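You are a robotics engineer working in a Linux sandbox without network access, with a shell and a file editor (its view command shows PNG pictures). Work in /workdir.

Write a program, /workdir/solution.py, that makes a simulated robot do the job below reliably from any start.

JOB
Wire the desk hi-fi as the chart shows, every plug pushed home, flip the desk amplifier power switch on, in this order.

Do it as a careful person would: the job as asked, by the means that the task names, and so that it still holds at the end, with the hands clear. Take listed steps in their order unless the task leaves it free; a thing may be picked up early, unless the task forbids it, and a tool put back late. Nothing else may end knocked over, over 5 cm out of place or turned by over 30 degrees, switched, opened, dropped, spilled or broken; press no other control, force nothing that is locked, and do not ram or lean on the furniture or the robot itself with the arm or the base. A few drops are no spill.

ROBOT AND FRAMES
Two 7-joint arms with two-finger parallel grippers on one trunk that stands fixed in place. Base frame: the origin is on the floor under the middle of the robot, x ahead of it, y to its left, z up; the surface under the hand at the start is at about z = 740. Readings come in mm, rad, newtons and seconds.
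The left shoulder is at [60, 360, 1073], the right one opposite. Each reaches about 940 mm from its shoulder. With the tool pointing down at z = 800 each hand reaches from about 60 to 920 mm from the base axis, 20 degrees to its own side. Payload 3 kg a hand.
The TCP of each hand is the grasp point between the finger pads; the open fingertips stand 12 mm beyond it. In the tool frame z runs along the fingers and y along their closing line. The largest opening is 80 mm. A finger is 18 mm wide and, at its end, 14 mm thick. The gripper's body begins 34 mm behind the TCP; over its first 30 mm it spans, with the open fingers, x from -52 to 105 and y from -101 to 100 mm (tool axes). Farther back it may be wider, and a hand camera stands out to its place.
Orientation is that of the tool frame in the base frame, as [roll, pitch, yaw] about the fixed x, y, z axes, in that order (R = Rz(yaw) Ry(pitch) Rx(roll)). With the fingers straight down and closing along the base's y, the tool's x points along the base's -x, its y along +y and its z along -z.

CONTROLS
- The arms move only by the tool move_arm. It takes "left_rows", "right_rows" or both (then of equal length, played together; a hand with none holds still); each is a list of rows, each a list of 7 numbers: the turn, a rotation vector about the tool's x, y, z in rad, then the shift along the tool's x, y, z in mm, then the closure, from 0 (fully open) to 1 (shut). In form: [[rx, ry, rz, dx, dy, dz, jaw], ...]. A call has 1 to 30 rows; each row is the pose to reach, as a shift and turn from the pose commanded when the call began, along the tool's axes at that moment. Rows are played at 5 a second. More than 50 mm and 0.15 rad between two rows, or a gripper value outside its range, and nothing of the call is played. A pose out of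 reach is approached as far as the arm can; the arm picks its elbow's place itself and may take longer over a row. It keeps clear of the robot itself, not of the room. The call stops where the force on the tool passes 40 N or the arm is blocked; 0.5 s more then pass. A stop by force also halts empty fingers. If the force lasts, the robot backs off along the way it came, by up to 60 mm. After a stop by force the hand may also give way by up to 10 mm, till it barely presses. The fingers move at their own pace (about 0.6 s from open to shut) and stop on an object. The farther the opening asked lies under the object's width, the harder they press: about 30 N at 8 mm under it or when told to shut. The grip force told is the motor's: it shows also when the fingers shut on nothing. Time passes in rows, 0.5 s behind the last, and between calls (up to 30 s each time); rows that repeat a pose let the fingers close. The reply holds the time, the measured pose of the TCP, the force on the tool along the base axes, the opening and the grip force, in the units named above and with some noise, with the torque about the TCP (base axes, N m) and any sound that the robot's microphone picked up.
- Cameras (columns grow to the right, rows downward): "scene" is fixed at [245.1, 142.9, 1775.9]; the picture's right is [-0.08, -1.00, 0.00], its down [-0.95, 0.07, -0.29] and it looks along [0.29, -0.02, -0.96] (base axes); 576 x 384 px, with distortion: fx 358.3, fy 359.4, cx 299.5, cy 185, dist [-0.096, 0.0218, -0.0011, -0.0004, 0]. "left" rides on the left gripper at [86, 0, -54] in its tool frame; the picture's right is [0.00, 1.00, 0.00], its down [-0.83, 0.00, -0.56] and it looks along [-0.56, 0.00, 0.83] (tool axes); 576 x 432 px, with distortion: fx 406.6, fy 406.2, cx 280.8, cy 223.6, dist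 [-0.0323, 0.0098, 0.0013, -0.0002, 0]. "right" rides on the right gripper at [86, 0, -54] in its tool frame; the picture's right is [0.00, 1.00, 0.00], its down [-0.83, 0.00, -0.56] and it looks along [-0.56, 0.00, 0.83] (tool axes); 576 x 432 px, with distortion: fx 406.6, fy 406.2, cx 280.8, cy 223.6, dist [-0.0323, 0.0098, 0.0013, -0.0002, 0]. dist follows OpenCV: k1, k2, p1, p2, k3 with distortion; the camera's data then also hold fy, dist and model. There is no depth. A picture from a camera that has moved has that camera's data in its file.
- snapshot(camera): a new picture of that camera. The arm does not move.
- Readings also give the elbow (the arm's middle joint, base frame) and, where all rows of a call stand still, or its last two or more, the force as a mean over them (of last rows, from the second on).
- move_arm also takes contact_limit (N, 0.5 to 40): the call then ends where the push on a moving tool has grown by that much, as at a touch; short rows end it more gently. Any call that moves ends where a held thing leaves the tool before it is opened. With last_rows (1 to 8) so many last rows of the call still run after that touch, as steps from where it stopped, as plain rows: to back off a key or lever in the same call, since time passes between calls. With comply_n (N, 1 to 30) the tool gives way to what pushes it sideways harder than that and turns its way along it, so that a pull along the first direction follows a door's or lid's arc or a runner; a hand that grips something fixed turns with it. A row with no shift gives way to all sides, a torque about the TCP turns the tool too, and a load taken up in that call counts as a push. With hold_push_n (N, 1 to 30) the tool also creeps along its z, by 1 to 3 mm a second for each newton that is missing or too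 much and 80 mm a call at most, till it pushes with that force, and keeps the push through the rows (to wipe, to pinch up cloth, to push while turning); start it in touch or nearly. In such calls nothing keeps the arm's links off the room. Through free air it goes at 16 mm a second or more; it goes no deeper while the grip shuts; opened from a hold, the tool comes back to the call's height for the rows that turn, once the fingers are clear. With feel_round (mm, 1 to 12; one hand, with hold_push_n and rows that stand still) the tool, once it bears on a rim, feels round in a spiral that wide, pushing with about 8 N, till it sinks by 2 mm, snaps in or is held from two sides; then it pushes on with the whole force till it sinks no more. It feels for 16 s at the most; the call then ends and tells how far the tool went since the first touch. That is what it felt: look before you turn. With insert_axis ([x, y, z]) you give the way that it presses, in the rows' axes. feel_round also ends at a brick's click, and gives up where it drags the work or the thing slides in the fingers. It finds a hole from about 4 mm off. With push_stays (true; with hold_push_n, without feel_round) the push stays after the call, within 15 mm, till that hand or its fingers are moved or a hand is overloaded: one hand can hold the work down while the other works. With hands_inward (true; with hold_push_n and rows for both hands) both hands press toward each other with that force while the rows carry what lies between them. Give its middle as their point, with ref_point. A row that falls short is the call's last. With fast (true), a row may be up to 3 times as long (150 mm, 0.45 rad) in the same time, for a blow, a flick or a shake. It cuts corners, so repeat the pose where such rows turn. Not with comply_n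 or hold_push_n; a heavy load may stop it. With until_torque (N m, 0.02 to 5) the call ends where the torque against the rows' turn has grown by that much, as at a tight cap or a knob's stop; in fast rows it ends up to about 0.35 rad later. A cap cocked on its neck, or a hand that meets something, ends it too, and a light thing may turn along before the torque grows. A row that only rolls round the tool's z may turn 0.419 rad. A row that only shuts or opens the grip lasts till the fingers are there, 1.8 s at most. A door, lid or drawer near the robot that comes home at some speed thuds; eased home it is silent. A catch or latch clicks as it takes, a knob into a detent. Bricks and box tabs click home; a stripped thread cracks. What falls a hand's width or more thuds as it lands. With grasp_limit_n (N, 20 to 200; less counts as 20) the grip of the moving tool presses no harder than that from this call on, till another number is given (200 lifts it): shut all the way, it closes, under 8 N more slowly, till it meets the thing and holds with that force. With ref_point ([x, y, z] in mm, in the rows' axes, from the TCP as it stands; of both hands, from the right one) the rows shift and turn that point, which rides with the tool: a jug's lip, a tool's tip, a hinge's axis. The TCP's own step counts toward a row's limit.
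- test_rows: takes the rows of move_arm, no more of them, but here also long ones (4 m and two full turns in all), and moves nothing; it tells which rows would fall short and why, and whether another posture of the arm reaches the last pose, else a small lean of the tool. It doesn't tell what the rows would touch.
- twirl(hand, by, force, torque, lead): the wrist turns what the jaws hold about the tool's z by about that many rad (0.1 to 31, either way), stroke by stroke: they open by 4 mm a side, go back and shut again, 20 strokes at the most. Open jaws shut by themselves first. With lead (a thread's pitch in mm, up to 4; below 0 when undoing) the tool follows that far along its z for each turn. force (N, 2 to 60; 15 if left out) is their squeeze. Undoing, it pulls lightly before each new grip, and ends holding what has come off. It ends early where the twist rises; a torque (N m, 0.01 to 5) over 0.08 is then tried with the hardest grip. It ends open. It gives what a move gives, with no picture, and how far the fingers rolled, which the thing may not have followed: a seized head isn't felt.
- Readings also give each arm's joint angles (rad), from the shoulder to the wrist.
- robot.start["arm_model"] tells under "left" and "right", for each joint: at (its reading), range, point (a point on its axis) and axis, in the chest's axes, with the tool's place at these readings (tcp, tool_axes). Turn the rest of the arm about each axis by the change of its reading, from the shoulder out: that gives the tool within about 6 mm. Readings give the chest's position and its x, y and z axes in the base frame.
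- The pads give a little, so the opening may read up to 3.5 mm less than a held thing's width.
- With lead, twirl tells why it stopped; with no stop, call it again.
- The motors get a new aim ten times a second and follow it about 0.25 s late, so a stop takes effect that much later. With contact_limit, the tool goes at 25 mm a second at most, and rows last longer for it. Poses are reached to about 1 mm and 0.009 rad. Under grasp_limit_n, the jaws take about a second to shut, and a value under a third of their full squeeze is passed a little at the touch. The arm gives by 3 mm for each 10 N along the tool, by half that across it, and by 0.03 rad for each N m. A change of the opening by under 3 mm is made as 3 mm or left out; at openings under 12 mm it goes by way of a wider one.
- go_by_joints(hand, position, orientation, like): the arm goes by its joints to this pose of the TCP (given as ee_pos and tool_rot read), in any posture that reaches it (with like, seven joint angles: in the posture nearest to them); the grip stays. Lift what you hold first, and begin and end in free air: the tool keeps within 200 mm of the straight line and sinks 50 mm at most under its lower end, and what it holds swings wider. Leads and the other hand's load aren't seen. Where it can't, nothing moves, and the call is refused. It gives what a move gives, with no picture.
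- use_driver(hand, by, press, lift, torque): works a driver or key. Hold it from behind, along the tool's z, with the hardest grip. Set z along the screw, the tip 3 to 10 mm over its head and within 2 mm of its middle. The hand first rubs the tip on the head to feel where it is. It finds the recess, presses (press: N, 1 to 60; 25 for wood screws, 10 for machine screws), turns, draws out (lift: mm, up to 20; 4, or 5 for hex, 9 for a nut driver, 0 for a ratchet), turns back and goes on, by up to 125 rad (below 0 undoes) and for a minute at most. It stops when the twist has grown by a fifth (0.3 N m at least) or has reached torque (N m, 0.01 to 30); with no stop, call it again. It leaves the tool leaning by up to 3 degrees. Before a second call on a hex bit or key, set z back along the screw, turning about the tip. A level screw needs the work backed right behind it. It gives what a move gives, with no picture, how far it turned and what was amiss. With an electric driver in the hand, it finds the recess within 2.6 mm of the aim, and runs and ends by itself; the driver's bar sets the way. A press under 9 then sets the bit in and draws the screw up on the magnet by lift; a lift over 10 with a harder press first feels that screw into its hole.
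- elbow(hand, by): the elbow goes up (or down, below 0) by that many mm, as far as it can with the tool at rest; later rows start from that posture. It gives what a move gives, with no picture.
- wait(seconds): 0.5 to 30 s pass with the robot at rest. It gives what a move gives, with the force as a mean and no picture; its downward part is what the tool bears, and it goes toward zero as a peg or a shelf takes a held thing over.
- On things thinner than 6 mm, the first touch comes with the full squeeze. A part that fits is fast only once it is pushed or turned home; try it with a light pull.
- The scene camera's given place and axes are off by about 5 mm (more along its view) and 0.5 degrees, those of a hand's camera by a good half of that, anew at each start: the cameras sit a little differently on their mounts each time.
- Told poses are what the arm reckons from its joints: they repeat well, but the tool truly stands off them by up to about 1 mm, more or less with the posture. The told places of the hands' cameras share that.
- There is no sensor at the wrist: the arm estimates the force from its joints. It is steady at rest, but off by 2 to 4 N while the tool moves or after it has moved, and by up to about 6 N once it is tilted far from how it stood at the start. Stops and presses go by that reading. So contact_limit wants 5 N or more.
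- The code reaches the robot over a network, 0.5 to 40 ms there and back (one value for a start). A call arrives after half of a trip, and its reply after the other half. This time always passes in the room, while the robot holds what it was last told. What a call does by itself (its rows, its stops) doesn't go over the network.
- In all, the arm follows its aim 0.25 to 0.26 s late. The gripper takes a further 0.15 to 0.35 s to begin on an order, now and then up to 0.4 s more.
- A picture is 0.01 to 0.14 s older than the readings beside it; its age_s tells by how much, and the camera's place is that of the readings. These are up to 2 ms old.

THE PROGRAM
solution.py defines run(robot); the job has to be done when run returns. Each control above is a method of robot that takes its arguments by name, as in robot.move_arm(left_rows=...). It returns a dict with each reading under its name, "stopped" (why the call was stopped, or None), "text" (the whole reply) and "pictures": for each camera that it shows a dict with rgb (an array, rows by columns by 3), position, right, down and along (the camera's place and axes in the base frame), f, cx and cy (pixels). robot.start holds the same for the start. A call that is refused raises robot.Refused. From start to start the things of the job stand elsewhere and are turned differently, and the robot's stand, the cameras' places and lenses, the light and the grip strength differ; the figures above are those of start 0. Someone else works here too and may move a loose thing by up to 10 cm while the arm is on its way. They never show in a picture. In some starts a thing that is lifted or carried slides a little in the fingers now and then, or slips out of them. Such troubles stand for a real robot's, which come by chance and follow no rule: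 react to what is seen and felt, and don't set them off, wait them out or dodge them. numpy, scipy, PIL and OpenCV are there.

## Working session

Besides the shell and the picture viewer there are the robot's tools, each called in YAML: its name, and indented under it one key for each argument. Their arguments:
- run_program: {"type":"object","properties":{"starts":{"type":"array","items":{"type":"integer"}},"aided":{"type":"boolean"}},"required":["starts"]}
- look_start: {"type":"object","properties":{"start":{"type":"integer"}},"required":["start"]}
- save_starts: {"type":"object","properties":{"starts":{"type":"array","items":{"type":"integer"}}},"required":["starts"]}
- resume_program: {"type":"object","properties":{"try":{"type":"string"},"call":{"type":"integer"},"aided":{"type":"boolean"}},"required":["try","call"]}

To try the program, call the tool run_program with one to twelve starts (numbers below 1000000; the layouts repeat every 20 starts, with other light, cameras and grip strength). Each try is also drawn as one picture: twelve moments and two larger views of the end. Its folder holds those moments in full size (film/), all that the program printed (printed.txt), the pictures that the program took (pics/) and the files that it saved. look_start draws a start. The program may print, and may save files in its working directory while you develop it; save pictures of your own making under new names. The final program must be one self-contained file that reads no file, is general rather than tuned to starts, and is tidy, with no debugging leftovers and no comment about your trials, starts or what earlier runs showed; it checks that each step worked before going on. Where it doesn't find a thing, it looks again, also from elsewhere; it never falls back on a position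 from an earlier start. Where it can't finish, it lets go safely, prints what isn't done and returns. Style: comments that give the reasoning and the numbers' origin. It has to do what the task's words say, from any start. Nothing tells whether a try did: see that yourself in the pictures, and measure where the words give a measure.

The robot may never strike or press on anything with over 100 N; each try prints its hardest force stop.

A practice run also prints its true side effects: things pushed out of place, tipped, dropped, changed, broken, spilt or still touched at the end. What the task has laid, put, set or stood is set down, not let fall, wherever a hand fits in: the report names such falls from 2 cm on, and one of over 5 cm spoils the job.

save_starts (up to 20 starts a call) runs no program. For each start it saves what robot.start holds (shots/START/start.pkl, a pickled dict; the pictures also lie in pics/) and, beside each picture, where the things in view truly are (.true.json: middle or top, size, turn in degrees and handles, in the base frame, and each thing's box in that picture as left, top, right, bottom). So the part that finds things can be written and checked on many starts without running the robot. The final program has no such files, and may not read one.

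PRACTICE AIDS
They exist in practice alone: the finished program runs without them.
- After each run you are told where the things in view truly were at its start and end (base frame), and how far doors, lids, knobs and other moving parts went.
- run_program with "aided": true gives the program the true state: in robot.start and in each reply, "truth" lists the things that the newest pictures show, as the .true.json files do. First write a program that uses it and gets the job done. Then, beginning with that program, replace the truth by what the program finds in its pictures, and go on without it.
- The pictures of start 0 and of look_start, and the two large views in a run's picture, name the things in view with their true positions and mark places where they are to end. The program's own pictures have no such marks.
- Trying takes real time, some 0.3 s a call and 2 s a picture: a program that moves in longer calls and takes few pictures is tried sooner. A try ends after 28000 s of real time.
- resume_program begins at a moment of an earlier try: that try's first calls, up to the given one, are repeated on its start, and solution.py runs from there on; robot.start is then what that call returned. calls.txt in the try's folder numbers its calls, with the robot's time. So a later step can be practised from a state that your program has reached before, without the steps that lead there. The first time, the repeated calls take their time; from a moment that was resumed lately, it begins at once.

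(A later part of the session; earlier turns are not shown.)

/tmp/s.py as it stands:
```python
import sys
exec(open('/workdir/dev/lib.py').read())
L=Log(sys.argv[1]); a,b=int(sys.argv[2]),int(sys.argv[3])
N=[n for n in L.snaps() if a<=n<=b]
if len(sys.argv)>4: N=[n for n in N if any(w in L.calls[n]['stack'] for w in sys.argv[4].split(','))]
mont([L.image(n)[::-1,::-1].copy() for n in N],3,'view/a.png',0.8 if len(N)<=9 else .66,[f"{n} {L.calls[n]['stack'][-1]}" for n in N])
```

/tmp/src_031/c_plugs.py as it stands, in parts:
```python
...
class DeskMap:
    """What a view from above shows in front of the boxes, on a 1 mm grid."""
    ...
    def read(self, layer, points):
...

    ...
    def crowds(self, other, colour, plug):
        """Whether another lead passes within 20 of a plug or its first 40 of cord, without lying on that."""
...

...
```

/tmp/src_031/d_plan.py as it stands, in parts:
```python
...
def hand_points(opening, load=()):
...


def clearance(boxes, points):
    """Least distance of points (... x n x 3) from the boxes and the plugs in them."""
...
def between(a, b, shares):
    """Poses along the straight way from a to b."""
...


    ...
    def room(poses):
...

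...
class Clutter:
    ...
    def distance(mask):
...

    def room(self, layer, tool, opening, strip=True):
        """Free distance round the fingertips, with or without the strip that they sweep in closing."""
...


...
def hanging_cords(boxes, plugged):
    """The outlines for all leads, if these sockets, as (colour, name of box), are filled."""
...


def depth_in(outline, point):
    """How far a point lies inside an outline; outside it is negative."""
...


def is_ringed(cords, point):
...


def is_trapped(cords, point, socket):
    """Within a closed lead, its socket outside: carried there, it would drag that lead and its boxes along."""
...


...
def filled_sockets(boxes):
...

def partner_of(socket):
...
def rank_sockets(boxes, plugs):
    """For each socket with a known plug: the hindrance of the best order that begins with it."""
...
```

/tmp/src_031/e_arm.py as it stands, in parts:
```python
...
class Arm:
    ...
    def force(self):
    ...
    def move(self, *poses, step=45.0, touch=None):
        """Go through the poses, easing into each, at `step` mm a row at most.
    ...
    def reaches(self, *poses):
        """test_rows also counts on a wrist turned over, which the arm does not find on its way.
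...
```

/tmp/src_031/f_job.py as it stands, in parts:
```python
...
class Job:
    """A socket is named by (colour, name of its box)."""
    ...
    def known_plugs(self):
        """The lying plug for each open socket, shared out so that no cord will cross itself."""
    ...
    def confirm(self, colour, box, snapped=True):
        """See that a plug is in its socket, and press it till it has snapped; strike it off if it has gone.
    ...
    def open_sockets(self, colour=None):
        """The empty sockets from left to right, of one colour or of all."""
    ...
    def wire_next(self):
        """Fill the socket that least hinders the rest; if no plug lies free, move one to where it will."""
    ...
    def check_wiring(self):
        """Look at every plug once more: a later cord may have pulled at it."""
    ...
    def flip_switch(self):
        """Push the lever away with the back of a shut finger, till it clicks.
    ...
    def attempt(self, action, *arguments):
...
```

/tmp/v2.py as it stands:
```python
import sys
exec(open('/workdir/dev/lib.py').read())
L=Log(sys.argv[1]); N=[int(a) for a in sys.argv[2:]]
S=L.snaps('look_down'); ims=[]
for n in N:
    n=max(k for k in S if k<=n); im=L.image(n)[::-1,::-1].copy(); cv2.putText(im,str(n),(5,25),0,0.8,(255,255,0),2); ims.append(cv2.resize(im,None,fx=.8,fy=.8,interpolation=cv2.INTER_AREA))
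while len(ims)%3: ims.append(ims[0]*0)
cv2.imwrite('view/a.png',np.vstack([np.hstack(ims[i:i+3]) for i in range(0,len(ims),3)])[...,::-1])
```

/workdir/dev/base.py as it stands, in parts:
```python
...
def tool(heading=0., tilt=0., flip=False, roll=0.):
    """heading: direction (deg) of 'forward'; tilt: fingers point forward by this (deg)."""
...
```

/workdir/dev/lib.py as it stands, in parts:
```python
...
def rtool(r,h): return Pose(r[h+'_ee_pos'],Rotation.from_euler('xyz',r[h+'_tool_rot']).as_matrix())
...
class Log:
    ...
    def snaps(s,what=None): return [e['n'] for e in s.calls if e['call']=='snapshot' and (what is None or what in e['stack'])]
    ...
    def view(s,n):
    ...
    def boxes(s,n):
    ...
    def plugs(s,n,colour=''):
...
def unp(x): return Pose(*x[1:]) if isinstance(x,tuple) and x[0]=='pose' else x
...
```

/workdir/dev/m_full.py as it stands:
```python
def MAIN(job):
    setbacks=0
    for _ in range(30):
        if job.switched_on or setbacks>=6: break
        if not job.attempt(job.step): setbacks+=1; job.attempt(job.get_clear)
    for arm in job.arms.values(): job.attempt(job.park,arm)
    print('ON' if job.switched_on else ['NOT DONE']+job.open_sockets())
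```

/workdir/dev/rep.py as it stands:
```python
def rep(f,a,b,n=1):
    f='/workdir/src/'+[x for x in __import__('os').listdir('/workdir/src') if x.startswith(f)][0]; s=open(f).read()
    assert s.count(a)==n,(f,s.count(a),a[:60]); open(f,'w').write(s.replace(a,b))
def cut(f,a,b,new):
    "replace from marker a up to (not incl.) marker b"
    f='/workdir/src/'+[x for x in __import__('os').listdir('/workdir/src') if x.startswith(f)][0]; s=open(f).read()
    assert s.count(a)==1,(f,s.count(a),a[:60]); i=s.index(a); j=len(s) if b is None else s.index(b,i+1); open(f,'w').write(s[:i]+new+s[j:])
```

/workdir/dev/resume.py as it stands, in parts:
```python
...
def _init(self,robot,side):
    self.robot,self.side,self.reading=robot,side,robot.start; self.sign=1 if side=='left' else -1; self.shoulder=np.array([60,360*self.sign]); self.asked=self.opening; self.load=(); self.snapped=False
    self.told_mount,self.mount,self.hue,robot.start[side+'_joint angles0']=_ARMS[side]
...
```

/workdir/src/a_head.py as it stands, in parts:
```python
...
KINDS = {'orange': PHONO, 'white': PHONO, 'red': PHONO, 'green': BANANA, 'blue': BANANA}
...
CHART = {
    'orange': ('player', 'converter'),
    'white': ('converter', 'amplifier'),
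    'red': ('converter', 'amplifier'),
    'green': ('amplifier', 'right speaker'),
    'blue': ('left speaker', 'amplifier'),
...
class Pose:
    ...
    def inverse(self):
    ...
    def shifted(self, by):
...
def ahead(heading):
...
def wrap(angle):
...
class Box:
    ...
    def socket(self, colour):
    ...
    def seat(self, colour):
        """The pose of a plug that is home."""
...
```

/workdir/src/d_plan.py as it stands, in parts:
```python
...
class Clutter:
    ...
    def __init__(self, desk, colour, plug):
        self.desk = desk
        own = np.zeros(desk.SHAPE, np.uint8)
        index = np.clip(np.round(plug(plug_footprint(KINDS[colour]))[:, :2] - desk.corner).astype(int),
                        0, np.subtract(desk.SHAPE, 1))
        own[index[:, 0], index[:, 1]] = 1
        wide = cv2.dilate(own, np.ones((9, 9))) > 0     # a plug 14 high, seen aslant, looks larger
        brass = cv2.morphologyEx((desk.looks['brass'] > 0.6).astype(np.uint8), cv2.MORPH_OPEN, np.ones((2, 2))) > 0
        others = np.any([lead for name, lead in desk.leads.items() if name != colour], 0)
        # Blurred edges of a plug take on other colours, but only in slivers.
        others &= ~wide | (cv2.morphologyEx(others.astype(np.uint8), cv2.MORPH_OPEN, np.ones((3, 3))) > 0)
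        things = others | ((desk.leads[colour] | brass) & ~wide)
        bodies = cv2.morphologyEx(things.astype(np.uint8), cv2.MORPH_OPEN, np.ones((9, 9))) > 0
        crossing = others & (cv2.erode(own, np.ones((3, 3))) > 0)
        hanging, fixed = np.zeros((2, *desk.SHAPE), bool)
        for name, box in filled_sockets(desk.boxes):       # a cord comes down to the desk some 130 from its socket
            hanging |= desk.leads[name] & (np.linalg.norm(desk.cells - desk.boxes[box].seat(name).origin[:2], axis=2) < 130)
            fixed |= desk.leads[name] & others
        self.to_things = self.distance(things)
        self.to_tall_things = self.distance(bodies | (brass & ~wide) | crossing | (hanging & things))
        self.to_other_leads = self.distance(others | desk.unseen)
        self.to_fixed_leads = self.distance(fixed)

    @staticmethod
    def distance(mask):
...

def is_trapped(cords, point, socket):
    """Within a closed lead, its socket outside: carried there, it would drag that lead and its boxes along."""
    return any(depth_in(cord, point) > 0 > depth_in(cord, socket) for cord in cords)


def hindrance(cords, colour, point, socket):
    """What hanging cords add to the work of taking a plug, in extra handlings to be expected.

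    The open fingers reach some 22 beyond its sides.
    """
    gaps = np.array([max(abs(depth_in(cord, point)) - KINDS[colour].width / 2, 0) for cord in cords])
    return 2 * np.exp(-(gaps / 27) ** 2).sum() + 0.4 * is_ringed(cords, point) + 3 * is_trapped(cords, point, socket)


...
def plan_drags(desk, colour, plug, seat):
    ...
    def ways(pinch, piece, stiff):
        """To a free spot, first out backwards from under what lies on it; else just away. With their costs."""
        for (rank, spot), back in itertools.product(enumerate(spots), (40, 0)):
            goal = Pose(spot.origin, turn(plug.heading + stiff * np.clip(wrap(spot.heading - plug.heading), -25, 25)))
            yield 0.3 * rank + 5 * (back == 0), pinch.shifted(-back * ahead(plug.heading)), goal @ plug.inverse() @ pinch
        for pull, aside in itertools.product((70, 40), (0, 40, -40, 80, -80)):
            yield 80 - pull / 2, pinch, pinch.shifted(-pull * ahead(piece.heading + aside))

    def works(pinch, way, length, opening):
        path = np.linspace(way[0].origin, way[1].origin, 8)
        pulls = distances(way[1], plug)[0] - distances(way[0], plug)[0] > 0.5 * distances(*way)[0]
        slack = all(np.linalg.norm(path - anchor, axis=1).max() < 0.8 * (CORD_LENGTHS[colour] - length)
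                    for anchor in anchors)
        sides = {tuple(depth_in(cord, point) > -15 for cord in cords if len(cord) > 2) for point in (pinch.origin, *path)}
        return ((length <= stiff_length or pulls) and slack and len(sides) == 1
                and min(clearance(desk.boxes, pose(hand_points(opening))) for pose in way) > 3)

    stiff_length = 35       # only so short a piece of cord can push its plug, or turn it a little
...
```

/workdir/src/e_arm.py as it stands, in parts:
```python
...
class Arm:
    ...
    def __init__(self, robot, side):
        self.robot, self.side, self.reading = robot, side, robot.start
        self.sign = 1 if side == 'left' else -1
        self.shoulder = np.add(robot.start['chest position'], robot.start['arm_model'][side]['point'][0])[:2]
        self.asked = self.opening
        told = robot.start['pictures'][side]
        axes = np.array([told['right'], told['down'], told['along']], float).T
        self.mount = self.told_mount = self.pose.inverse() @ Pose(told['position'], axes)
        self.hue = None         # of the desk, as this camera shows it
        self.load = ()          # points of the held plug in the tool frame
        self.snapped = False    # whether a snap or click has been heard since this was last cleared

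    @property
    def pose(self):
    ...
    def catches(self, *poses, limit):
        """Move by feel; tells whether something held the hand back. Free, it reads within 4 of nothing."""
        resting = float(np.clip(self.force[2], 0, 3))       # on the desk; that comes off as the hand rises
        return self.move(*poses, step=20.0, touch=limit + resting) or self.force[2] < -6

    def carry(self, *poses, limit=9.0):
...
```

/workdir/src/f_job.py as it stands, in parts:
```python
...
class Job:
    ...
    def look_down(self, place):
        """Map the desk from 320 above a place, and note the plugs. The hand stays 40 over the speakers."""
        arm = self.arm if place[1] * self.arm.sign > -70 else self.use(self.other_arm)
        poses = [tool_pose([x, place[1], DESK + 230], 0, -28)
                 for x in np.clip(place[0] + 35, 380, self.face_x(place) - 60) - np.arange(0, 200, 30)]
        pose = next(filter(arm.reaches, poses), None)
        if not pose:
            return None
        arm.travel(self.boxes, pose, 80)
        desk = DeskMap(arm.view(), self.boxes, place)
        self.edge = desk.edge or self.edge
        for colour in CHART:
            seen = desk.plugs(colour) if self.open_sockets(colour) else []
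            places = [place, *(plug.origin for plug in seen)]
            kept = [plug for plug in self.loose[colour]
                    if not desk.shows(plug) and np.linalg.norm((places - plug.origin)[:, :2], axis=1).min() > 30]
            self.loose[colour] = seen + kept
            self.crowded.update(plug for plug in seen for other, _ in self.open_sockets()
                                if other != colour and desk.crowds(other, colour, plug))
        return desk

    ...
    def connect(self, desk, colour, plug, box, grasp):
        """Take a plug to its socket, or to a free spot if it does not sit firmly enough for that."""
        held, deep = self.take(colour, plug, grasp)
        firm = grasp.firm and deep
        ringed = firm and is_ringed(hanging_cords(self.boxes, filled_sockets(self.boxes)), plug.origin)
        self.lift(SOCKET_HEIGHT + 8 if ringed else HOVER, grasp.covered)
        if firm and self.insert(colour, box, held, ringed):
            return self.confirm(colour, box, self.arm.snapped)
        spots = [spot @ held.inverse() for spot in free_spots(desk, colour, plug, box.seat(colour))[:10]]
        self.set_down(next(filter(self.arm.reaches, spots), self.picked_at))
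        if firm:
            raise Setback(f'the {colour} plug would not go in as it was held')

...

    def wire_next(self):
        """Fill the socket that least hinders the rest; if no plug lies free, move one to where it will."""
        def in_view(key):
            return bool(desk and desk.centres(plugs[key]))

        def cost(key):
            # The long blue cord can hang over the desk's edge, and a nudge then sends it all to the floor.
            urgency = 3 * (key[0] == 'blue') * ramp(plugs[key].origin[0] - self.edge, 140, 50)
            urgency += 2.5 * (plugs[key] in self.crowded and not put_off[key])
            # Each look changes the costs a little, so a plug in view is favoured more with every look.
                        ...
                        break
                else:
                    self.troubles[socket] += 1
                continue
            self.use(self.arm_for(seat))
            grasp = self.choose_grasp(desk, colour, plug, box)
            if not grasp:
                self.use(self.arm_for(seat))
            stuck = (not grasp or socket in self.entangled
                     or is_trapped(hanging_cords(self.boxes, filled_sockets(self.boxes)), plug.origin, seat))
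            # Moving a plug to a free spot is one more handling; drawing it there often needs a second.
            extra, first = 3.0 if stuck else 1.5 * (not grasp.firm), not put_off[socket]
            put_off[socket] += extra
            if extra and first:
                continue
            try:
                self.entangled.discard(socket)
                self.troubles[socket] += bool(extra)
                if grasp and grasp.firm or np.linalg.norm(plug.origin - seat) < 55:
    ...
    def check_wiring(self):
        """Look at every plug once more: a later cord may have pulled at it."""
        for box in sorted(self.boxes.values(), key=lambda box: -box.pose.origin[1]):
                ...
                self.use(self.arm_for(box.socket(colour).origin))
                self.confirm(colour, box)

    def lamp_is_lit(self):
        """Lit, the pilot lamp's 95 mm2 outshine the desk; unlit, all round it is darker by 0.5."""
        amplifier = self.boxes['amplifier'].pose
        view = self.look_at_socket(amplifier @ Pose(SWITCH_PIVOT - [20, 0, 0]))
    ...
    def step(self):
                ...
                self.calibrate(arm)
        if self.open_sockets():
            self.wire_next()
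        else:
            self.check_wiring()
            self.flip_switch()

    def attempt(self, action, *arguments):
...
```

```bash
cd /workdir; python3 /tmp/v2.py 031_start73 605 691 760 784 804 824 873 947 1013
```

```text
(no output)
```

View /workdir/view/a.png

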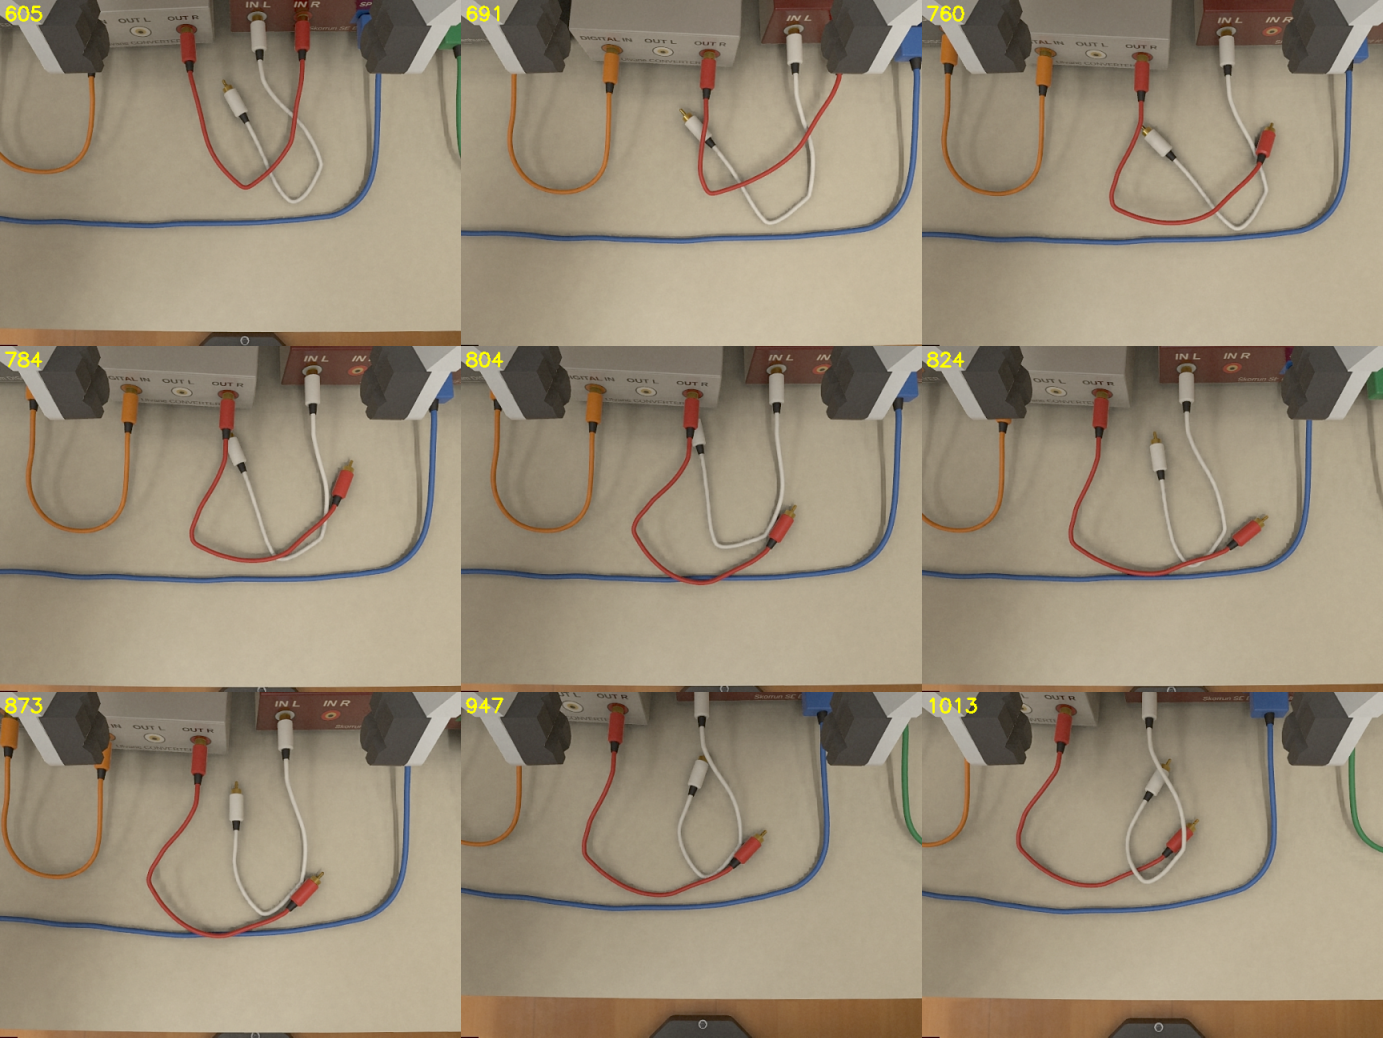

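```bash
cd /workdir; cat > /tmp/o1.py <<'E'
import sys,os
exec(open('/workdir/dev/lib.py').read())
from multiprocessing import Pool
G=globals()
def H(extra):
    def hindrance(cords, colour, point, socket):
        gaps = np.array([max(abs(depth_in(cord, point)) - KINDS[colour].width / 2, 0) for cord in cords])
        return (2 * np.exp(-(gaps / 27) ** 2)+extra*np.exp(-(gaps/8)**2)).sum() + 0.4 * is_ringed(cords, point) + 3 * is_trapped(cords, point, socket)
    return hindrance
def job(r):
    L=Log(r[5:]); out=[]
    for i,e in enumerate(L.events):
        if e['event']!='choose_grasp' or not e['out']: continue
        nx=[x for x in L.events[i+1:] if x['event'] in('choose_grasp','take','drag')]
        if not nx or nx[0]['event']!='take': continue
        n=e['n']; J=Job.__new__(Job); J.boxes=L.boxes(n); J.loose={c:[unp(p) for p in l] for c,l in e['loose'].items()}
        K=J.known_plugs(); s=(e['args'][1],e['args'][3])
        if s not in K: continue
        G['hindrance']=H(0); h0=rank_sockets(J.boxes,K)
        if h0[s]-min(h0.values())<0.6: continue
        k=max(k for k in L.snaps('look_down') if k<=n); v=L.view(k); d=DeskMap(v,J.boxes,v.tool.origin)
        cr={o for o,_ in J.open_sockets() if o!=s[0] and d.crowds(o,s[0],K[s])}
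        if not cr: continue
        G['hindrance']=H(1.5); h1=rank_sockets(J.boxes,K)
        out.append(f'#{n} {s} by {cr} old {h0[s]-min(h0.values()):.2f} new {h1[s]-min(h1.values()):.2f}')
    return r[5:],out
if __name__=='__main__':
    R=[r for r in sorted(sum([glob.glob('runs/'+a) for a in sys.argv[1:]],[])) if os.path.exists(r+'/log.pkl')]
    for r,o in Pool(2).imap(job,R):
        if o: print(r,*o,sep='\n    ',flush=True)
E
timeout 550 python3 /tmp/o1.py '027*' '028*' '031*'
```

```text
027_start26
    #60 ('orange', 'converter') by {'white'} old 1.66 new 2.17
027_start30
    #60 ('white', 'amplifier') by {'blue'} old 1.49 new 1.55
027_start36
    #24 ('white', 'amplifier') by {'red'} old 1.73 new 2.05
027_start37
    #68 ('red', 'converter') by {'white'} old 1.22 new 1.82
027_start39
    #58 ('white', 'amplifier') by {'red'} old 1.84 new 2.42
    #90 ('white', 'converter') by {'red'} old 0.97 new 1.31
027_start56
    #24 ('white', 'amplifier') by {'red'} old 1.13 new 1.14
028_start43
    #57 ('white', 'amplifier') by {'red'} old 0.86 new 0.86
028_start47
    #54 ('white', 'amplifier') by {'orange'} old 0.71 new 0.71
028_start48
    #23 ('white', 'amplifier') by {'red'} old 0.83 new 0.83
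028_start57
    #113 ('red', 'converter') by {'white'} old 1.23 new 2.13
031_start61
    #66 ('red', 'converter') by {'white'} old 0.62 new 0.62
031_start63
    #56 ('white', 'amplifier') by {'red'} old 0.90 new 0.90
031_start67
    #33 ('white', 'amplifier') by {'orange'} old 0.73 new 0.73
031_start68
    #23 ('white', 'amplifier') by {'red'} old 0.87 new 0.87
031_start70
    #61 ('white', 'amplifier') by {'blue'} old 1.56 new 1.65
031_start73
    #199 ('white', 'amplifier') by {'blue'} old 1.25 new 1.25
    #237 ('red', 'converter') by {'white'} old 2.10 new 3.61
031_start77
    #73 ('red', 'converter') by {'white'} old 1.04 new 2.37
```

```bash
cd /workdir; cat > /tmp/d1.py <<'E'
import sys,os
exec(open('/workdir/dev/lib.py').read())
rows=[]
for r in sorted(glob.glob('runs/0[23]*')):
    if not os.path.exists(r+'/log.pkl') or ' drag ' not in open(r+'/trace.txt').read(): continue
    L=Log(r[5:])
    for e in L.events:
        if e['event']!='drag' or e['out'] is not True: continue
        n=e['n']; colour=e['args'][1]; plug=unp(e['args'][2]); h=e['side']
        k=n
        while 'drag' in L.calls[k-1]['stack']: k-=1
        C=[c for c in L.calls[k:n+1] if h+'_grasp_force' in c and c[h+'_grasp_force']>10]
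        if not C: continue
        a,b=rtool(C[0],h),rtool(C[-1],h)
        nxt=[j for j in L.snaps() if j>n][:3]; P=[p for j in nxt for c,p in L.plugs(j,colour) if p.origin[2]<765]
        if not P: continue
        ch=np.linalg.norm((plug.origin-a.origin)[:2]); q=min(P,key=lambda p:abs(np.linalg.norm((p.origin-b.origin)[:2])-ch)+.2*np.linalg.norm(p.origin-plug.origin))
        rig=b@a.inverse()@plug
        u=(plug.origin-b.origin)[:2]; fol=b.origin[:2]+u/np.linalg.norm(u)*ch
        print(r[5:],n,colour,'chord %.0f'%ch,'move',(b.origin-a.origin)[:2].round(),'dh%.0f'%wrap(b.heading-a.heading),'plug moved',(q.origin-plug.origin)[:2].round(),'dh%.0f'%wrap(q.heading-plug.heading),'rigid err %.0f'%np.linalg.norm((rig.origin-q.origin)[:2]),'follow err %.0f'%np.linalg.norm(fol-q.origin[:2]))
E
python3 /tmp/d1.py
```

```text
021_start20 499 blue chord 41 move [36. 47.] dh25 plug moved [ 29. 124.] dh93 rigid err 68 follow err 85
021_start27 478 orange chord 50 move [-16.  89.] dh25 plug moved [-1. 95.] dh18 rigid err 6 follow err 22
026_start36 37 white chord 95 move [-18. -53.] dh-0 plug moved [-43.  11.] dh36 rigid err 69 follow err 40
027_start20 532 blue chord 42 move [43. 34.] dh-12 plug moved [43. 27.] dh-3 rigid err 2 follow err 62
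027_start22 379 red chord 50 move [20. 26.] dh-25 plug moved [38.  9.] dh-23 rigid err 3 follow err 27
027_start30 417 red chord 89 move [-24. -32.] dh-0 plug moved [-81. -39.] dh-51 rigid err 57 follow err 70
027_start37 542 white chord 69 move [ -39. -163.] dh0 plug moved [ -31. -162.] dh-2 rigid err 8 follow err 55
027_start37 670 blue chord 52 move [-3. 46.] dh7 plug moved [-3. 52.] dh10 rigid err 0 follow err 39
027_start39 383 red chord 89 move [-34. -30.] dh-0 plug moved [-45. -31.] dh-32 rigid err 11 follow err 39
028_start41 479 white chord 59 move [19.  8.] dh25 plug moved [39. 24.] dh25 rigid err 2 follow err 46
030_start47 55 orange chord 98 move [-39. 132.] dh0 plug moved [-40. 130.] dh-5 rigid err 3 follow err 23
030_start47 164 white chord 69 move [-49. -53.] dh-1 plug moved [-49. -51.] dh4 rigid err 3 follow err 6
031_start61 452 white chord 79 move [38. 41.] dh1 plug moved [28. 33.] dh16 rigid err 13 follow err 29
031_start62 377 red chord 109 move [-20. -67.] dh0 plug moved [-18.  15.] dh35 rigid err 81 follow err 46
031_start67 443 white chord 59 move [-72. -47.] dh-25 plug moved [-84. -57.] dh9 rigid err 29 follow err 19
031_start70 400 red chord 98 move [-12.  68.] dh-0 plug moved [-31.  27.] dh-17 rigid err 46 follow err 5
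031_start70 422 red chord 112 move [ 2. 70.] dh-0 plug moved [-66.  41.] dh-54 rigid err 74 follow err 39
031_start70 453 red chord 59 move [  -9. -101.] dh25 plug moved [ 15. -54.] dh8 rigid err 33 follow err 62
031_start73 423 white chord 98 move [ -9. -71.] dh-0 plug moved [-34. -17.] dh28 rigid err 60 follow err 9
031_start73 444 white chord 120 move [ 10. -38.] dh0 plug moved [-15.  -7.] dh22 rigid err 39 follow err 19
031_start73 465 white chord 99 move [ 30. -63.] dh0 plug moved [ 32. -32.] dh-24 rigid err 31 follow err 44
031_start73 486 white chord 99 move [ 12. -70.] dh-0 plug moved [ 27. -35.] dh-24 rigid err 39 follow err 50
031_start73 776 white chord 39 move [-14.  42.] dh-25 plug moved [31.  7.] dh-22 rigid err 42 follow err 38
031_start73 796 white chord 70 move [-28.  20.] dh-0 plug moved [ -7. -46.] dh-16 rigid err 69 follow err 47
031_start73 816 white chord 69 move [-48. -51.] dh0 plug moved [-25. -43.] dh9 rigid err 24 follow err 33
031_start73 840 white chord 39 move [-47. -52.] dh0 plug moved [ -0. -14.] dh-6 rigid err 61 follow err 58
031_start73 865 white chord 39 move [-55.  43.] dh0 plug moved [-2. 32.] dh-2 rigid err 54 follow err 56
031_start73 889 white chord 39 move [-53. -45.] dh0 plug moved [ -6. -30.] dh6 rigid err 49 follow err 51
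031_start73 914 white chord 40 move [-11.  70.] dh-0 plug moved [14. 28.] dh-14 rigid err 49 follow err 40
031_start73 938 white chord 39 move [-63. -30.] dh0 plug moved [ -3. -38.] dh-12 rigid err 61 follow err 65
031_start73 963 white chord 40 move [-66.  23.] dh0 plug moved [-11. -11.] dh-10 rigid err 64 follow err 64
031_start73 984 white chord 50 move [24. 67.] dh-1 plug moved [26. 61.] dh4 rigid err 6 follow err 40
031_start73 1004 white chord 60 move [-32. -63.] dh0 plug moved [-20. -61.] dh-5 rigid err 12 follow err 49
```

```bash
cd /workdir
cat > /tmp/p15.py <<'E'
exec(open('/workdir/dev/rep.py').read())
rep('d','''    The open fingers reach some 22 beyond its sides.
    """
    gaps = np.array([max(abs(depth_in(cord, point)) - KINDS[colour].width / 2, 0) for cord in cords])
    return 2 * np.exp(-(gaps / 27) ** 2).sum() + 0.4 * is_ringed(cords, point) + 3 * is_trapped(cords, point, socket)
''','''    The open fingers reach some 22 beyond its sides; right under a cord not even its own can be pinched.
    """
    gaps = np.array([max(abs(depth_in(cord, point)) - KINDS[colour].width / 2, 0) for cord in cords])
    beside, under = np.exp(-(gaps / 27) ** 2).sum(), np.exp(-(gaps / 8) ** 2).sum()
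    return 2 * beside + 1.5 * under + 0.4 * is_ringed(cords, point) + 3 * is_trapped(cords, point, socket)
''')
rep('d','''        hanging, fixed = np.zeros((2, *desk.SHAPE), bool)
        for name, box in filled_sockets(desk.boxes):       # a cord comes down to the desk some 130 from its socket
            hanging |= desk.leads[name] & (np.linalg.norm(desk.cells - desk.boxes[box].seat(name).origin[:2], axis=2) < 130)
            fixed |= desk.leads[name] & others
''','''        hanging, fixed, closed = np.zeros((3, *desk.SHAPE), bool)
        filled = filled_sockets(desk.boxes)
        for name, box in filled:        # a cord comes down to the desk some 130 from its socket
            hanging |= desk.leads[name] & (np.linalg.norm(desk.cells - desk.boxes[box].seat(name).origin[:2], axis=2) < 130)
            fixed |= desk.leads[name] & others
            closed |= desk.leads[name] & (partner_of((name, box)) in filled)
''')
rep('d','''        self.to_fixed_leads = self.distance(fixed)
''','''        self.to_fixed_leads = self.distance(fixed)
        self.to_loops = self.distance(closed & hanging)     # these do not give way: a pull there moves boxes
''')
rep('d','''        for pull, aside in itertools.product((70, 40), (0, 40, -40, 80, -80)):
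            yield 80 - pull / 2, pinch, pinch.shifted(-pull * ahead(piece.heading + aside))
''','''        pulls = [-length * ahead(piece.heading + aside) for length in (70, 40) for aside in range(-80, 81, 20)]
        costs = [45 + 5 * hindrance(cords, colour, plug.origin + pull, seat.origin) for pull in pulls]
        for index in np.argsort(costs):
            yield costs[index], pinch, pinch.shifted(pulls[index])
''')
rep('d','''        sides = {tuple(depth_in(cord, point) > -15 for cord in cords if len(cord) > 2) for point in (pinch.origin, *path)}
        return ((length <= stiff_length or pulls) and slack and len(sides) == 1
                and min(clearance(desk.boxes, pose(hand_points(opening))) for pose in way) > 3)
''','''        poses = [pose for a, b in zip((pinch, *way), way) for pose in between(a, b, np.linspace(0, 1, 8))]
        return ((length <= stiff_length or pulls) and slack
                and all(clutter.room(clutter.to_loops, pose, 5) > 1 for pose in poses)
                and min(clearance(desk.boxes, pose(hand_points(opening))) for pose in way) > 3)
''')
rep('f','''        pose = next(filter(arm.reaches, poses), None)
''','''        # At its full stretch the elbow flips over and locks, so 15 of reach are kept in hand.
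        pose = next((pose for pose in poses if arm.reaches(pose.shifted([15, 0, 0]))), None)
''')
E
python3 /tmp/p15.py; time python3 /tmp/v4.py 031_start73 white converter 405 432 495 2>&1 | grep -v -e "^left" -e "^   "
```

```text
405 (745.8,89.9,747.0 h2 p-0)
  drag 17.0 ['(649.7,72.8,753.8 h42 p5)', '(649.7,72.8,758.8 h42 p5)', '(624.1,112.2,758.8 h42 p5)']
  drag 17.0 ['(643.2,65.2,753.8 h50 p5)', '(643.2,65.2,758.8 h50 p5)', '(617.5,96.6,758.8 h50 p5)']
  drag 17.0 ['(638.6,56.3,753.8 h66 p5)', '(638.6,56.3,758.8 h66 p5)', '(612.6,71.7,758.8 h66 p5)']
  drag 17.0 ['(637.9,46.4,753.8 h-90 p5)', '(637.9,46.4,758.8 h-90 p5)', '(620.0,61.7,758.8 h-90 p5)']
  drag 17.0 ['(638.6,36.4,753.8 h-82 p5)', '(638.6,36.4,758.8 h-82 p5)', '(619.7,-12.3,758.8 h-82 p5)']
  drag 28.0 ['(638.6,56.3,753.8 h66 p5)', '(638.6,56.3,758.8 h66 p5)', '(612.6,71.7,758.8 h66 p5)']
['(664.1,122.1,747.0 h-1 p-0)', '(664.3,130.1,747.0 h-1 p-0)', '(672.3,130.0,747.0 h-1 p-0)', '(672.1,122.0,747.0 h-1 p-0)', '(680.3,129.9,747.0 h-1 p-0)', '(712.3,129.4,747.0 h-1 p-0)']
432 (711.4,72.4,747.0 h29 p-0)
  drag 17.0 ['(635.7,25.1,753.8 h37 p5)', '(635.7,25.1,758.8 h37 p5)', '(588.3,66.8,758.8 h37 p5)']
  drag 28.0 ['(635.7,25.1,753.8 h37 p5)', '(635.7,25.1,758.8 h37 p5)', '(588.3,66.8,758.8 h37 p5)']
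  drag 17.0 ['(643.2,-27.0,753.8 h-39 p5)', '(643.2,-27.0,758.8 h-39 p5)', '(658.7,-58.3,758.8 h-39 p5)']
  drag 17.0 ['(635.9,-20.2,753.8 h-47 p5)', '(635.9,-20.2,758.8 h-47 p5)', '(651.4,-51.4,758.8 h-47 p5)']
  drag 28.0 ['(643.2,-27.0,753.8 h-39 p5)', '(643.2,-27.0,758.8 h-39 p5)', '(658.7,-58.3,758.8 h-39 p5)']
['(664.1,122.1,747.0 h-1 p-0)', '(664.3,130.1,747.0 h-1 p-0)', '(672.3,130.0,747.0 h-1 p-0)', '(672.1,122.0,747.0 h-1 p-0)', '(680.3,129.9,747.0 h-1 p-0)', '(688.3,129.8,747.0 h-1 p-0)']
495 (728.1,31.7,747.0 h27 p-0)
  drag 17.0 ['(646.6,-4.8,753.8 h27 p5)', '(646.6,-4.8,758.8 h27 p5)', '(590.5,77.5,758.8 h27 p5)']
  drag 17.0 ['(655.8,-0.8,753.8 h19 p5)', '(655.8,-0.8,758.8 h19 p5)', '(591.9,97.6,758.8 h19 p5)']
  drag 17.0 ['(693.0,13.6,753.8 h27 p5)', '(693.0,13.6,758.8 h27 p5)', '(687.4,39.6,758.8 h2 p5)']
  drag 28.0 ['(646.6,-4.8,753.8 h27 p5)', '(646.6,-4.8,758.8 h27 p5)', '(590.5,77.5,758.8 h27 p5)']
  drag 28.0 ['(655.8,-0.8,753.8 h19 p5)', '(655.8,-0.8,758.8 h19 p5)', '(591.9,97.6,758.8 h19 p5)']
  drag 17.0 ['(638.1,-10.0,753.8 h35 p5)', '(638.1,-10.0,758.8 h35 p5)', '(589.7,56.2,758.8 h35 p5)']
  drag 28.0 ['(693.0,13.6,753.8 h27 p5)', '(693.0,13.6,758.8 h27 p5)', '(687.4,39.6,758.8 h2 p5)']
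  drag 28.0 ['(638.1,-10.0,753.8 h35 p5)', '(638.1,-10.0,758.8 h35 p5)', '(589.7,56.2,758.8 h35 p5)']
['(664.3,130.1,747.0 h-1 p-0)', '(664.1,122.1,747.0 h-1 p-0)', '(672.3,130.0,747.0 h-1 p-0)', '(680.3,129.9,747.0 h-1 p-0)', '(672.1,122.0,747.0 h-1 p-0)', '(688.3,129.8,747.0 h-1 p-0)']
real	0m3.224s
user	0m3.356s
sys	0m0.181s
```

```bash
cd /workdir; cat > /tmp/p16.py <<'E'
exec(open('/workdir/dev/rep.py').read())
rep('e','''        self.snapped = False    # whether a snap or click has been heard since this was last cleared
''','''        self.snapped = False    # whether a snap or click has been heard since this was last cleared
        self.tugged = False     # likewise, whether something has held the hand back
''')
rep('e','''        return self.move(*poses, step=20.0, touch=limit + resting) or self.force[2] < -6
''','''        caught = self.move(*poses, step=20.0, touch=limit + resting) or self.force[2] < -6
        self.tugged |= caught
        return caught
''')
rep('f','''                self.confirm(colour, box)

    def lamp_is_lit''','''                self.confirm(colour, box)
        for arm in self.arms.values():
            arm.tugged = False

    def lamp_is_lit''')
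rep('f','''        if self.open_sockets():
            self.wire_next()
        else:
            self.check_wiring()
            self.flip_switch()
''','''        if not self.open_sockets() or any(arm.tugged for arm in self.arms.values()):
            self.check_wiring()
        if self.open_sockets():
            self.wire_next()
        else:
            self.flip_switch()
''')
rep('f','''"""Look at every plug once more: a later cord may have pulled at it."""''','''"""Look at every plug once more: a tug at a cord may have pulled it out or turned its box."""''')
E
python3 /tmp/p16.py; sed -i 's/self.load=(); self.snapped=False/self.load=(); self.snapped=self.tugged=False/' dev/resume.py
cat > /tmp/m_trap.py <<'E'
is_trapped=lambda *a: False
is_ringed=lambda *a: False
def MAIN(job):
    setbacks=0
    for _ in range(5):
        if job.switched_on or setbacks>=3: break
        if not job.attempt(job.step): setbacks+=1; job.attempt(job.get_clear)
    print('ON' if job.switched_on else ['NOT DONE']+job.open_sockets())
E
python3 dev/resume.py 031_start73 495 /tmp/m_trap.py
```

```text
1786 lines
```

resume_program:
  try: "031_start73"
  call: 495
  aided: true

```text
start 73: the program ran to its end; ended at 846 s after 77 calls; force stops 0; side effects: none; picture: runs/032_start73/film.png
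truly, at the start (base frame, mm): orange digital lead middle [562.0, 190.0, 743.0]; orange phono plug middle [635.0, 252.0, 747.0], turned -81.0 degrees; orange phono plug middle [650.0, 153.0, 747.0], turned -81.0 degrees; white signal lead middle [655.0, 56.0, 743.0]; white phono plug middle [744.0, 86.0, 747.0], turned -100.0 degrees; white phono plug middle [729.0, -3.0, 747.0], turned -99.0 degrees; red signal lead middle [599.0, -13.0, 745.0]; red phono plug middle [682.0, 32.0, 747.0], turned -90.0 degrees; red phono plug middle [681.0, -58.0, 747.0], turned -91.0 degrees; blue speaker lead middle [527.0, 101.0, 736.0]; blue banana plug middle [623.0, 404.0, 747.0], turned -80.0 degrees; blue banana plug middle [720.0, -153.0, 747.0], turned -80.0 degrees; green speaker lead middle [631.0, -261.0, 743.0]; green banana plug middle [738.0, -218.0, 747.0], turned -99.0 degrees; green banana plug middle [718.0, -337.0, 747.0], turned -99.0 degrees; desk amplifier power switch middle [823.0, -183.0, 820.0], turned to -0.0 degrees (shut 0.0, open 36.0)
truly, at the end (base frame, mm): orange digital lead middle [702.0, 217.0, 762.0]; orange phono plug middle [783.0, 260.0, 775.0], turned -91.0 degrees; orange phono plug middle [784.0, 173.0, 775.0], turned -89.0 degrees; white signal lead middle [707.0, 55.0, 759.0]; white phono plug middle [784.0, 127.0, 776.0], turned -90.0 degrees; white phono plug middle [780.0, 6.0, 776.0], turned -89.0 degrees; red signal lead middle [706.0, 36.0, 761.0]; red phono plug middle [784.0, 85.0, 776.0], turned -90.0 degrees; red phono plug middle [781.0, -35.0, 776.0], turned -91.0 degrees; blue speaker lead middle [640.0, 175.0, 750.0]; blue banana plug middle [788.0, 446.0, 776.0], turned -91.0 degrees; blue banana plug middle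 [786.0, -104.0, 776.0], turned -89.0 degrees; green speaker lead middle [690.0, -245.0, 763.0]; green banana plug middle [787.0, -179.0, 776.0], turned -89.0 degrees; green banana plug middle [786.0, -311.0, 776.0], turned -90.0 degrees; desk amplifier power switch middle [830.0, -183.0, 820.0], turned to 36.0 degrees (shut 0.0, open 36.0)
truly, parts that move: desk amplifier power switch turns from 0 (shut) to 36 (open) degrees: -0 at the start, -0 to 36 on the way, 36 at the end
ON
calls 77 robot time 846.0 real 179
```

```bash
cd /workdir; /tmp/t.sh 032_start73; python3 /tmp/s.py 032_start73 0 77 look_down,take,measure_hold,check_wiring,confirm
```

```text
#1 reach: left hand would fall short: row 1 (row 1: the arm is stretched; short by 18 mm and 0 rad; no clear posture | #5 reach: left hand would fall short: row 1 (row 1: the arm is stretched; short by 67 mm and 0 rad; no clear posture | #6 reach: left hand would fall short: row 1 (row 1: the arm is stretched; short by 38 mm and 0 rad; no clear posture | #7 reach: left hand would fall short: row 1 (row 1: the arm is stretched; short by 10 mm and 0 rad; no clear posture | 
#10 CG white P(727,31 h27) converter -> G(c5 (h27 p22) o30 F) | push [1 6 9 13 10 10 0] True | #63 lamp_is_lit  -> False | #73 ['push'] None ['heard: click'] | push [0 -1 -1 -1 3 7 -1 0] True | #75 lamp_is_lit  -> True | #63 flip_switch  -> None | 
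```

View /workdir/view/a.png

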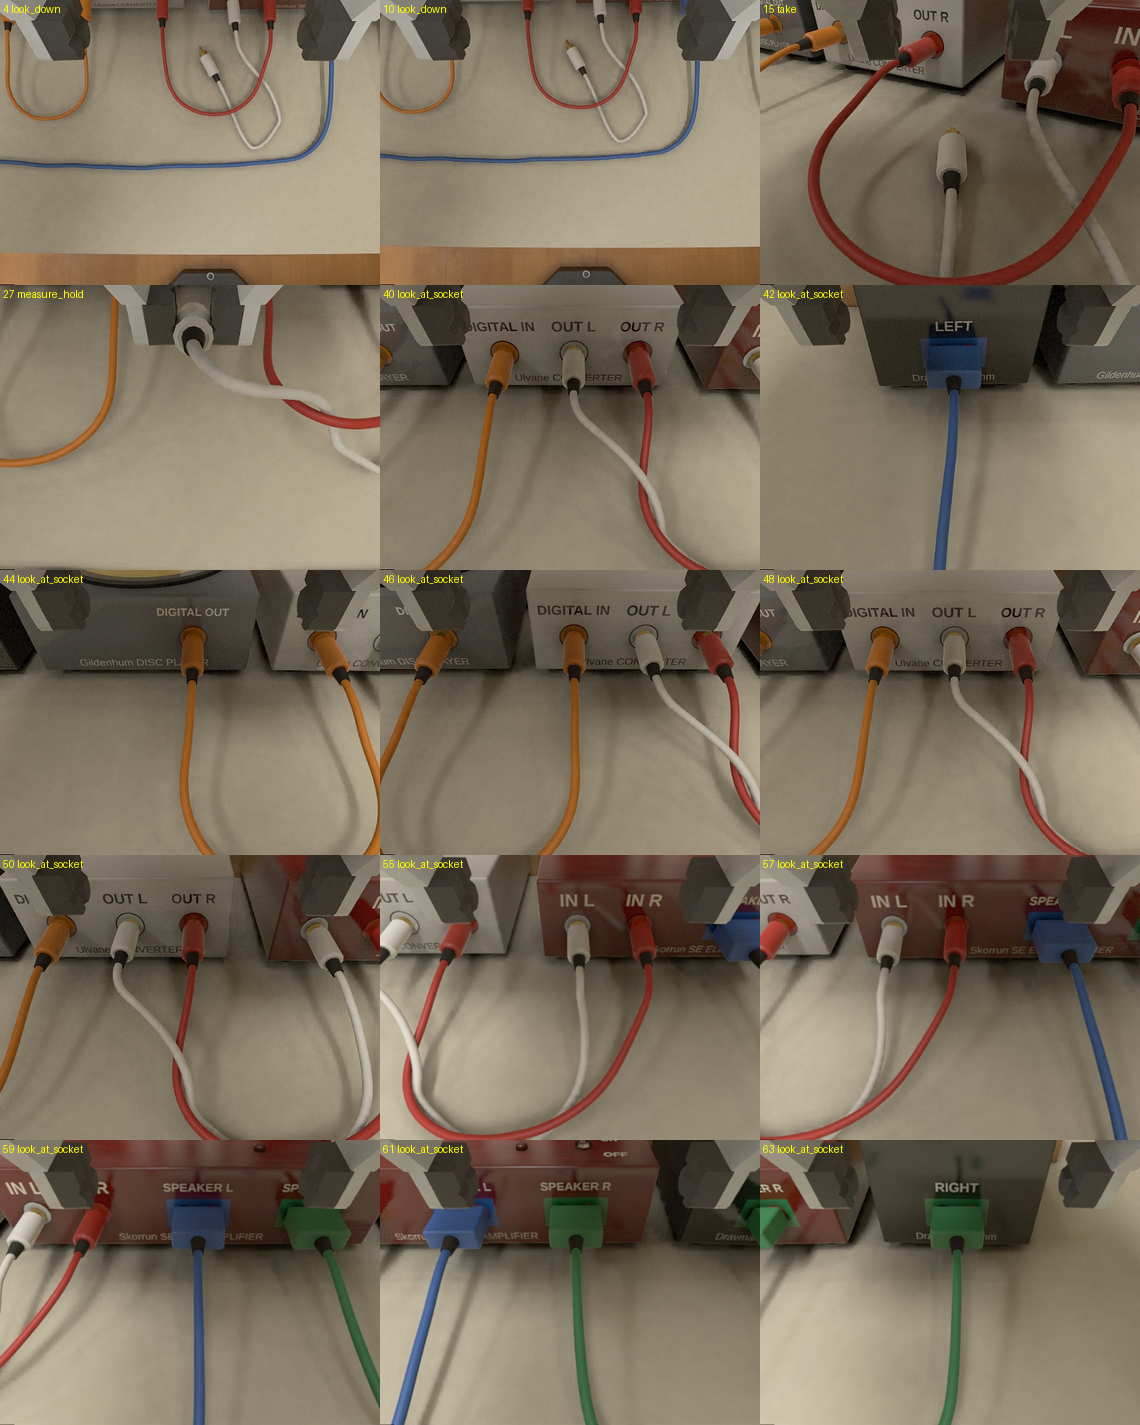

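```bash
cd /workdir; cat > /tmp/p17.py <<'E'
exec(open('/workdir/dev/rep.py').read())
rep('d','''def is_trapped(cords, point, socket):
    """Within a closed lead, its socket outside: carried there, it would drag that lead and its boxes along."""
    return any(depth_in(cord, point) > 0 > depth_in(cord, socket) for cord in cords)
''','''def is_trapped(cords, point, *sockets):
    """Whether a point lies within a closed lead that has none of these sockets within it."""
    return any(depth_in(cord, point) > 0 > max(depth_in(cord, socket) for socket in sockets) for cord in cords)
''')
rep('f','''        ringed = firm and is_ringed(hanging_cords(self.boxes, filled_sockets(self.boxes)), plug.origin)
''','''        cords = hanging_cords(self.boxes, filled_sockets(self.boxes))
        ringed = firm and is_ringed(cords, plug.origin) and not is_trapped(cords, plug.origin, box.seat(colour).origin)
''')
rep('f','''            stuck = (not grasp or socket in self.entangled
                     or is_trapped(hanging_cords(self.boxes, filled_sockets(self.boxes)), plug.origin, seat))
''','''            stuck = not grasp or socket in self.entangled or self.would_wind(socket, plug)
''')
rep('f','''    def wire_next(self):
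''','''    def would_wind(self, socket, plug):
        """Lifted out of a closed lead that its cord came in under, a plug winds the two together.

        That can drag boxes along, so it is risked (by feel) only when drawing it out has failed.
        """
        ends = [self.boxes[name].socket(socket[0]).origin for name in CHART[socket[0]]]
        return (self.troubles[socket] < 4
                and is_trapped(hanging_cords(self.boxes, filled_sockets(self.boxes)), plug.origin, *ends))

    def wire_next(self):
''')
E
python3 /tmp/p17.py; python3 dev/resume.py 031_start73 405
```

```text
1795 lines
```

resume_program:
  try: "031_start73"
  call: 405
  aided: true

```text
start 73: the program ran to its end; ended at 620 s after 47 calls; force stops 0; side effects: none; picture: runs/033_start73/film.png
truly, at the start (base frame, mm): orange digital lead middle [562.0, 190.0, 743.0]; orange phono plug middle [635.0, 252.0, 747.0], turned -81.0 degrees; orange phono plug middle [650.0, 153.0, 747.0], turned -81.0 degrees; white signal lead middle [655.0, 56.0, 743.0]; white phono plug middle [744.0, 86.0, 747.0], turned -100.0 degrees; white phono plug middle [729.0, -3.0, 747.0], turned -99.0 degrees; red signal lead middle [599.0, -13.0, 745.0]; red phono plug middle [682.0, 32.0, 747.0], turned -90.0 degrees; red phono plug middle [681.0, -58.0, 747.0], turned -91.0 degrees; blue speaker lead middle [527.0, 101.0, 736.0]; blue banana plug middle [623.0, 404.0, 747.0], turned -80.0 degrees; blue banana plug middle [720.0, -153.0, 747.0], turned -80.0 degrees; green speaker lead middle [631.0, -261.0, 743.0]; green banana plug middle [738.0, -218.0, 747.0], turned -99.0 degrees; green banana plug middle [718.0, -337.0, 747.0], turned -99.0 degrees; desk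 amplifier power switch middle [823.0, -183.0, 820.0], turned to -0.0 degrees (shut 0.0, open 36.0)
truly, at the end (base frame, mm): orange digital lead middle [702.0, 218.0, 762.0]; orange phono plug middle [783.0, 260.0, 775.0], turned -91.0 degrees; orange phono plug middle [784.0, 173.0, 775.0], turned -89.0 degrees; white signal lead middle [683.0, 37.0, 751.0]; white phono plug middle [746.0, 90.0, 747.0], turned -88.0 degrees; white phono plug middle [780.0, 6.0, 776.0], turned -89.0 degrees; red signal lead middle [704.0, 27.0, 762.0]; red phono plug middle [784.0, 85.0, 776.0], turned -90.0 degrees; red phono plug middle [781.0, -36.0, 776.0], turned -90.0 degrees; blue speaker lead middle [639.0, 178.0, 750.0]; blue banana plug middle [788.0, 446.0, 776.0], turned -91.0 degrees; blue banana plug middle [786.0, -104.0, 776.0], turned -89.0 degrees; green speaker lead middle [690.0, -245.0, 763.0]; green banana plug middle [787.0, -179.0, 776.0], turned -89.0 degrees; green banana plug middle [786.0, -311.0, 776.0], turned -90.0 degrees; desk amplifier power switch middle [823.0, -183.0, 820.0], turned to -0.0 degrees (shut 0.0, open 36.0)
truly, parts that move: desk amplifier power switch turns from 0 (shut) to 36 (open) degrees: -0 at the start, -0 to -0 on the way, -0 at the end
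Setback: the left hand fell short of its aim
Setback: the left hand fell short of its aim
Setback: the left hand fell short of its aim
Setback: the left hand fell short of its aim
Setback: the left hand fell short of its aim
Setback: the left hand fell short of its aim
Setback: the left hand fell short of its aim
Setback: the left hand fell short of its aim
Setback: the left hand fell short of its aim
Setback: the left hand fell short of its aim
Setback: the left hand fell short of its aim
Setback: the left hand fell short of its aim
Setback: the left hand fell short of its aim
['NOT DONE', ('white', 'converter')]
calls 47 robot time 620.5 real 15
```

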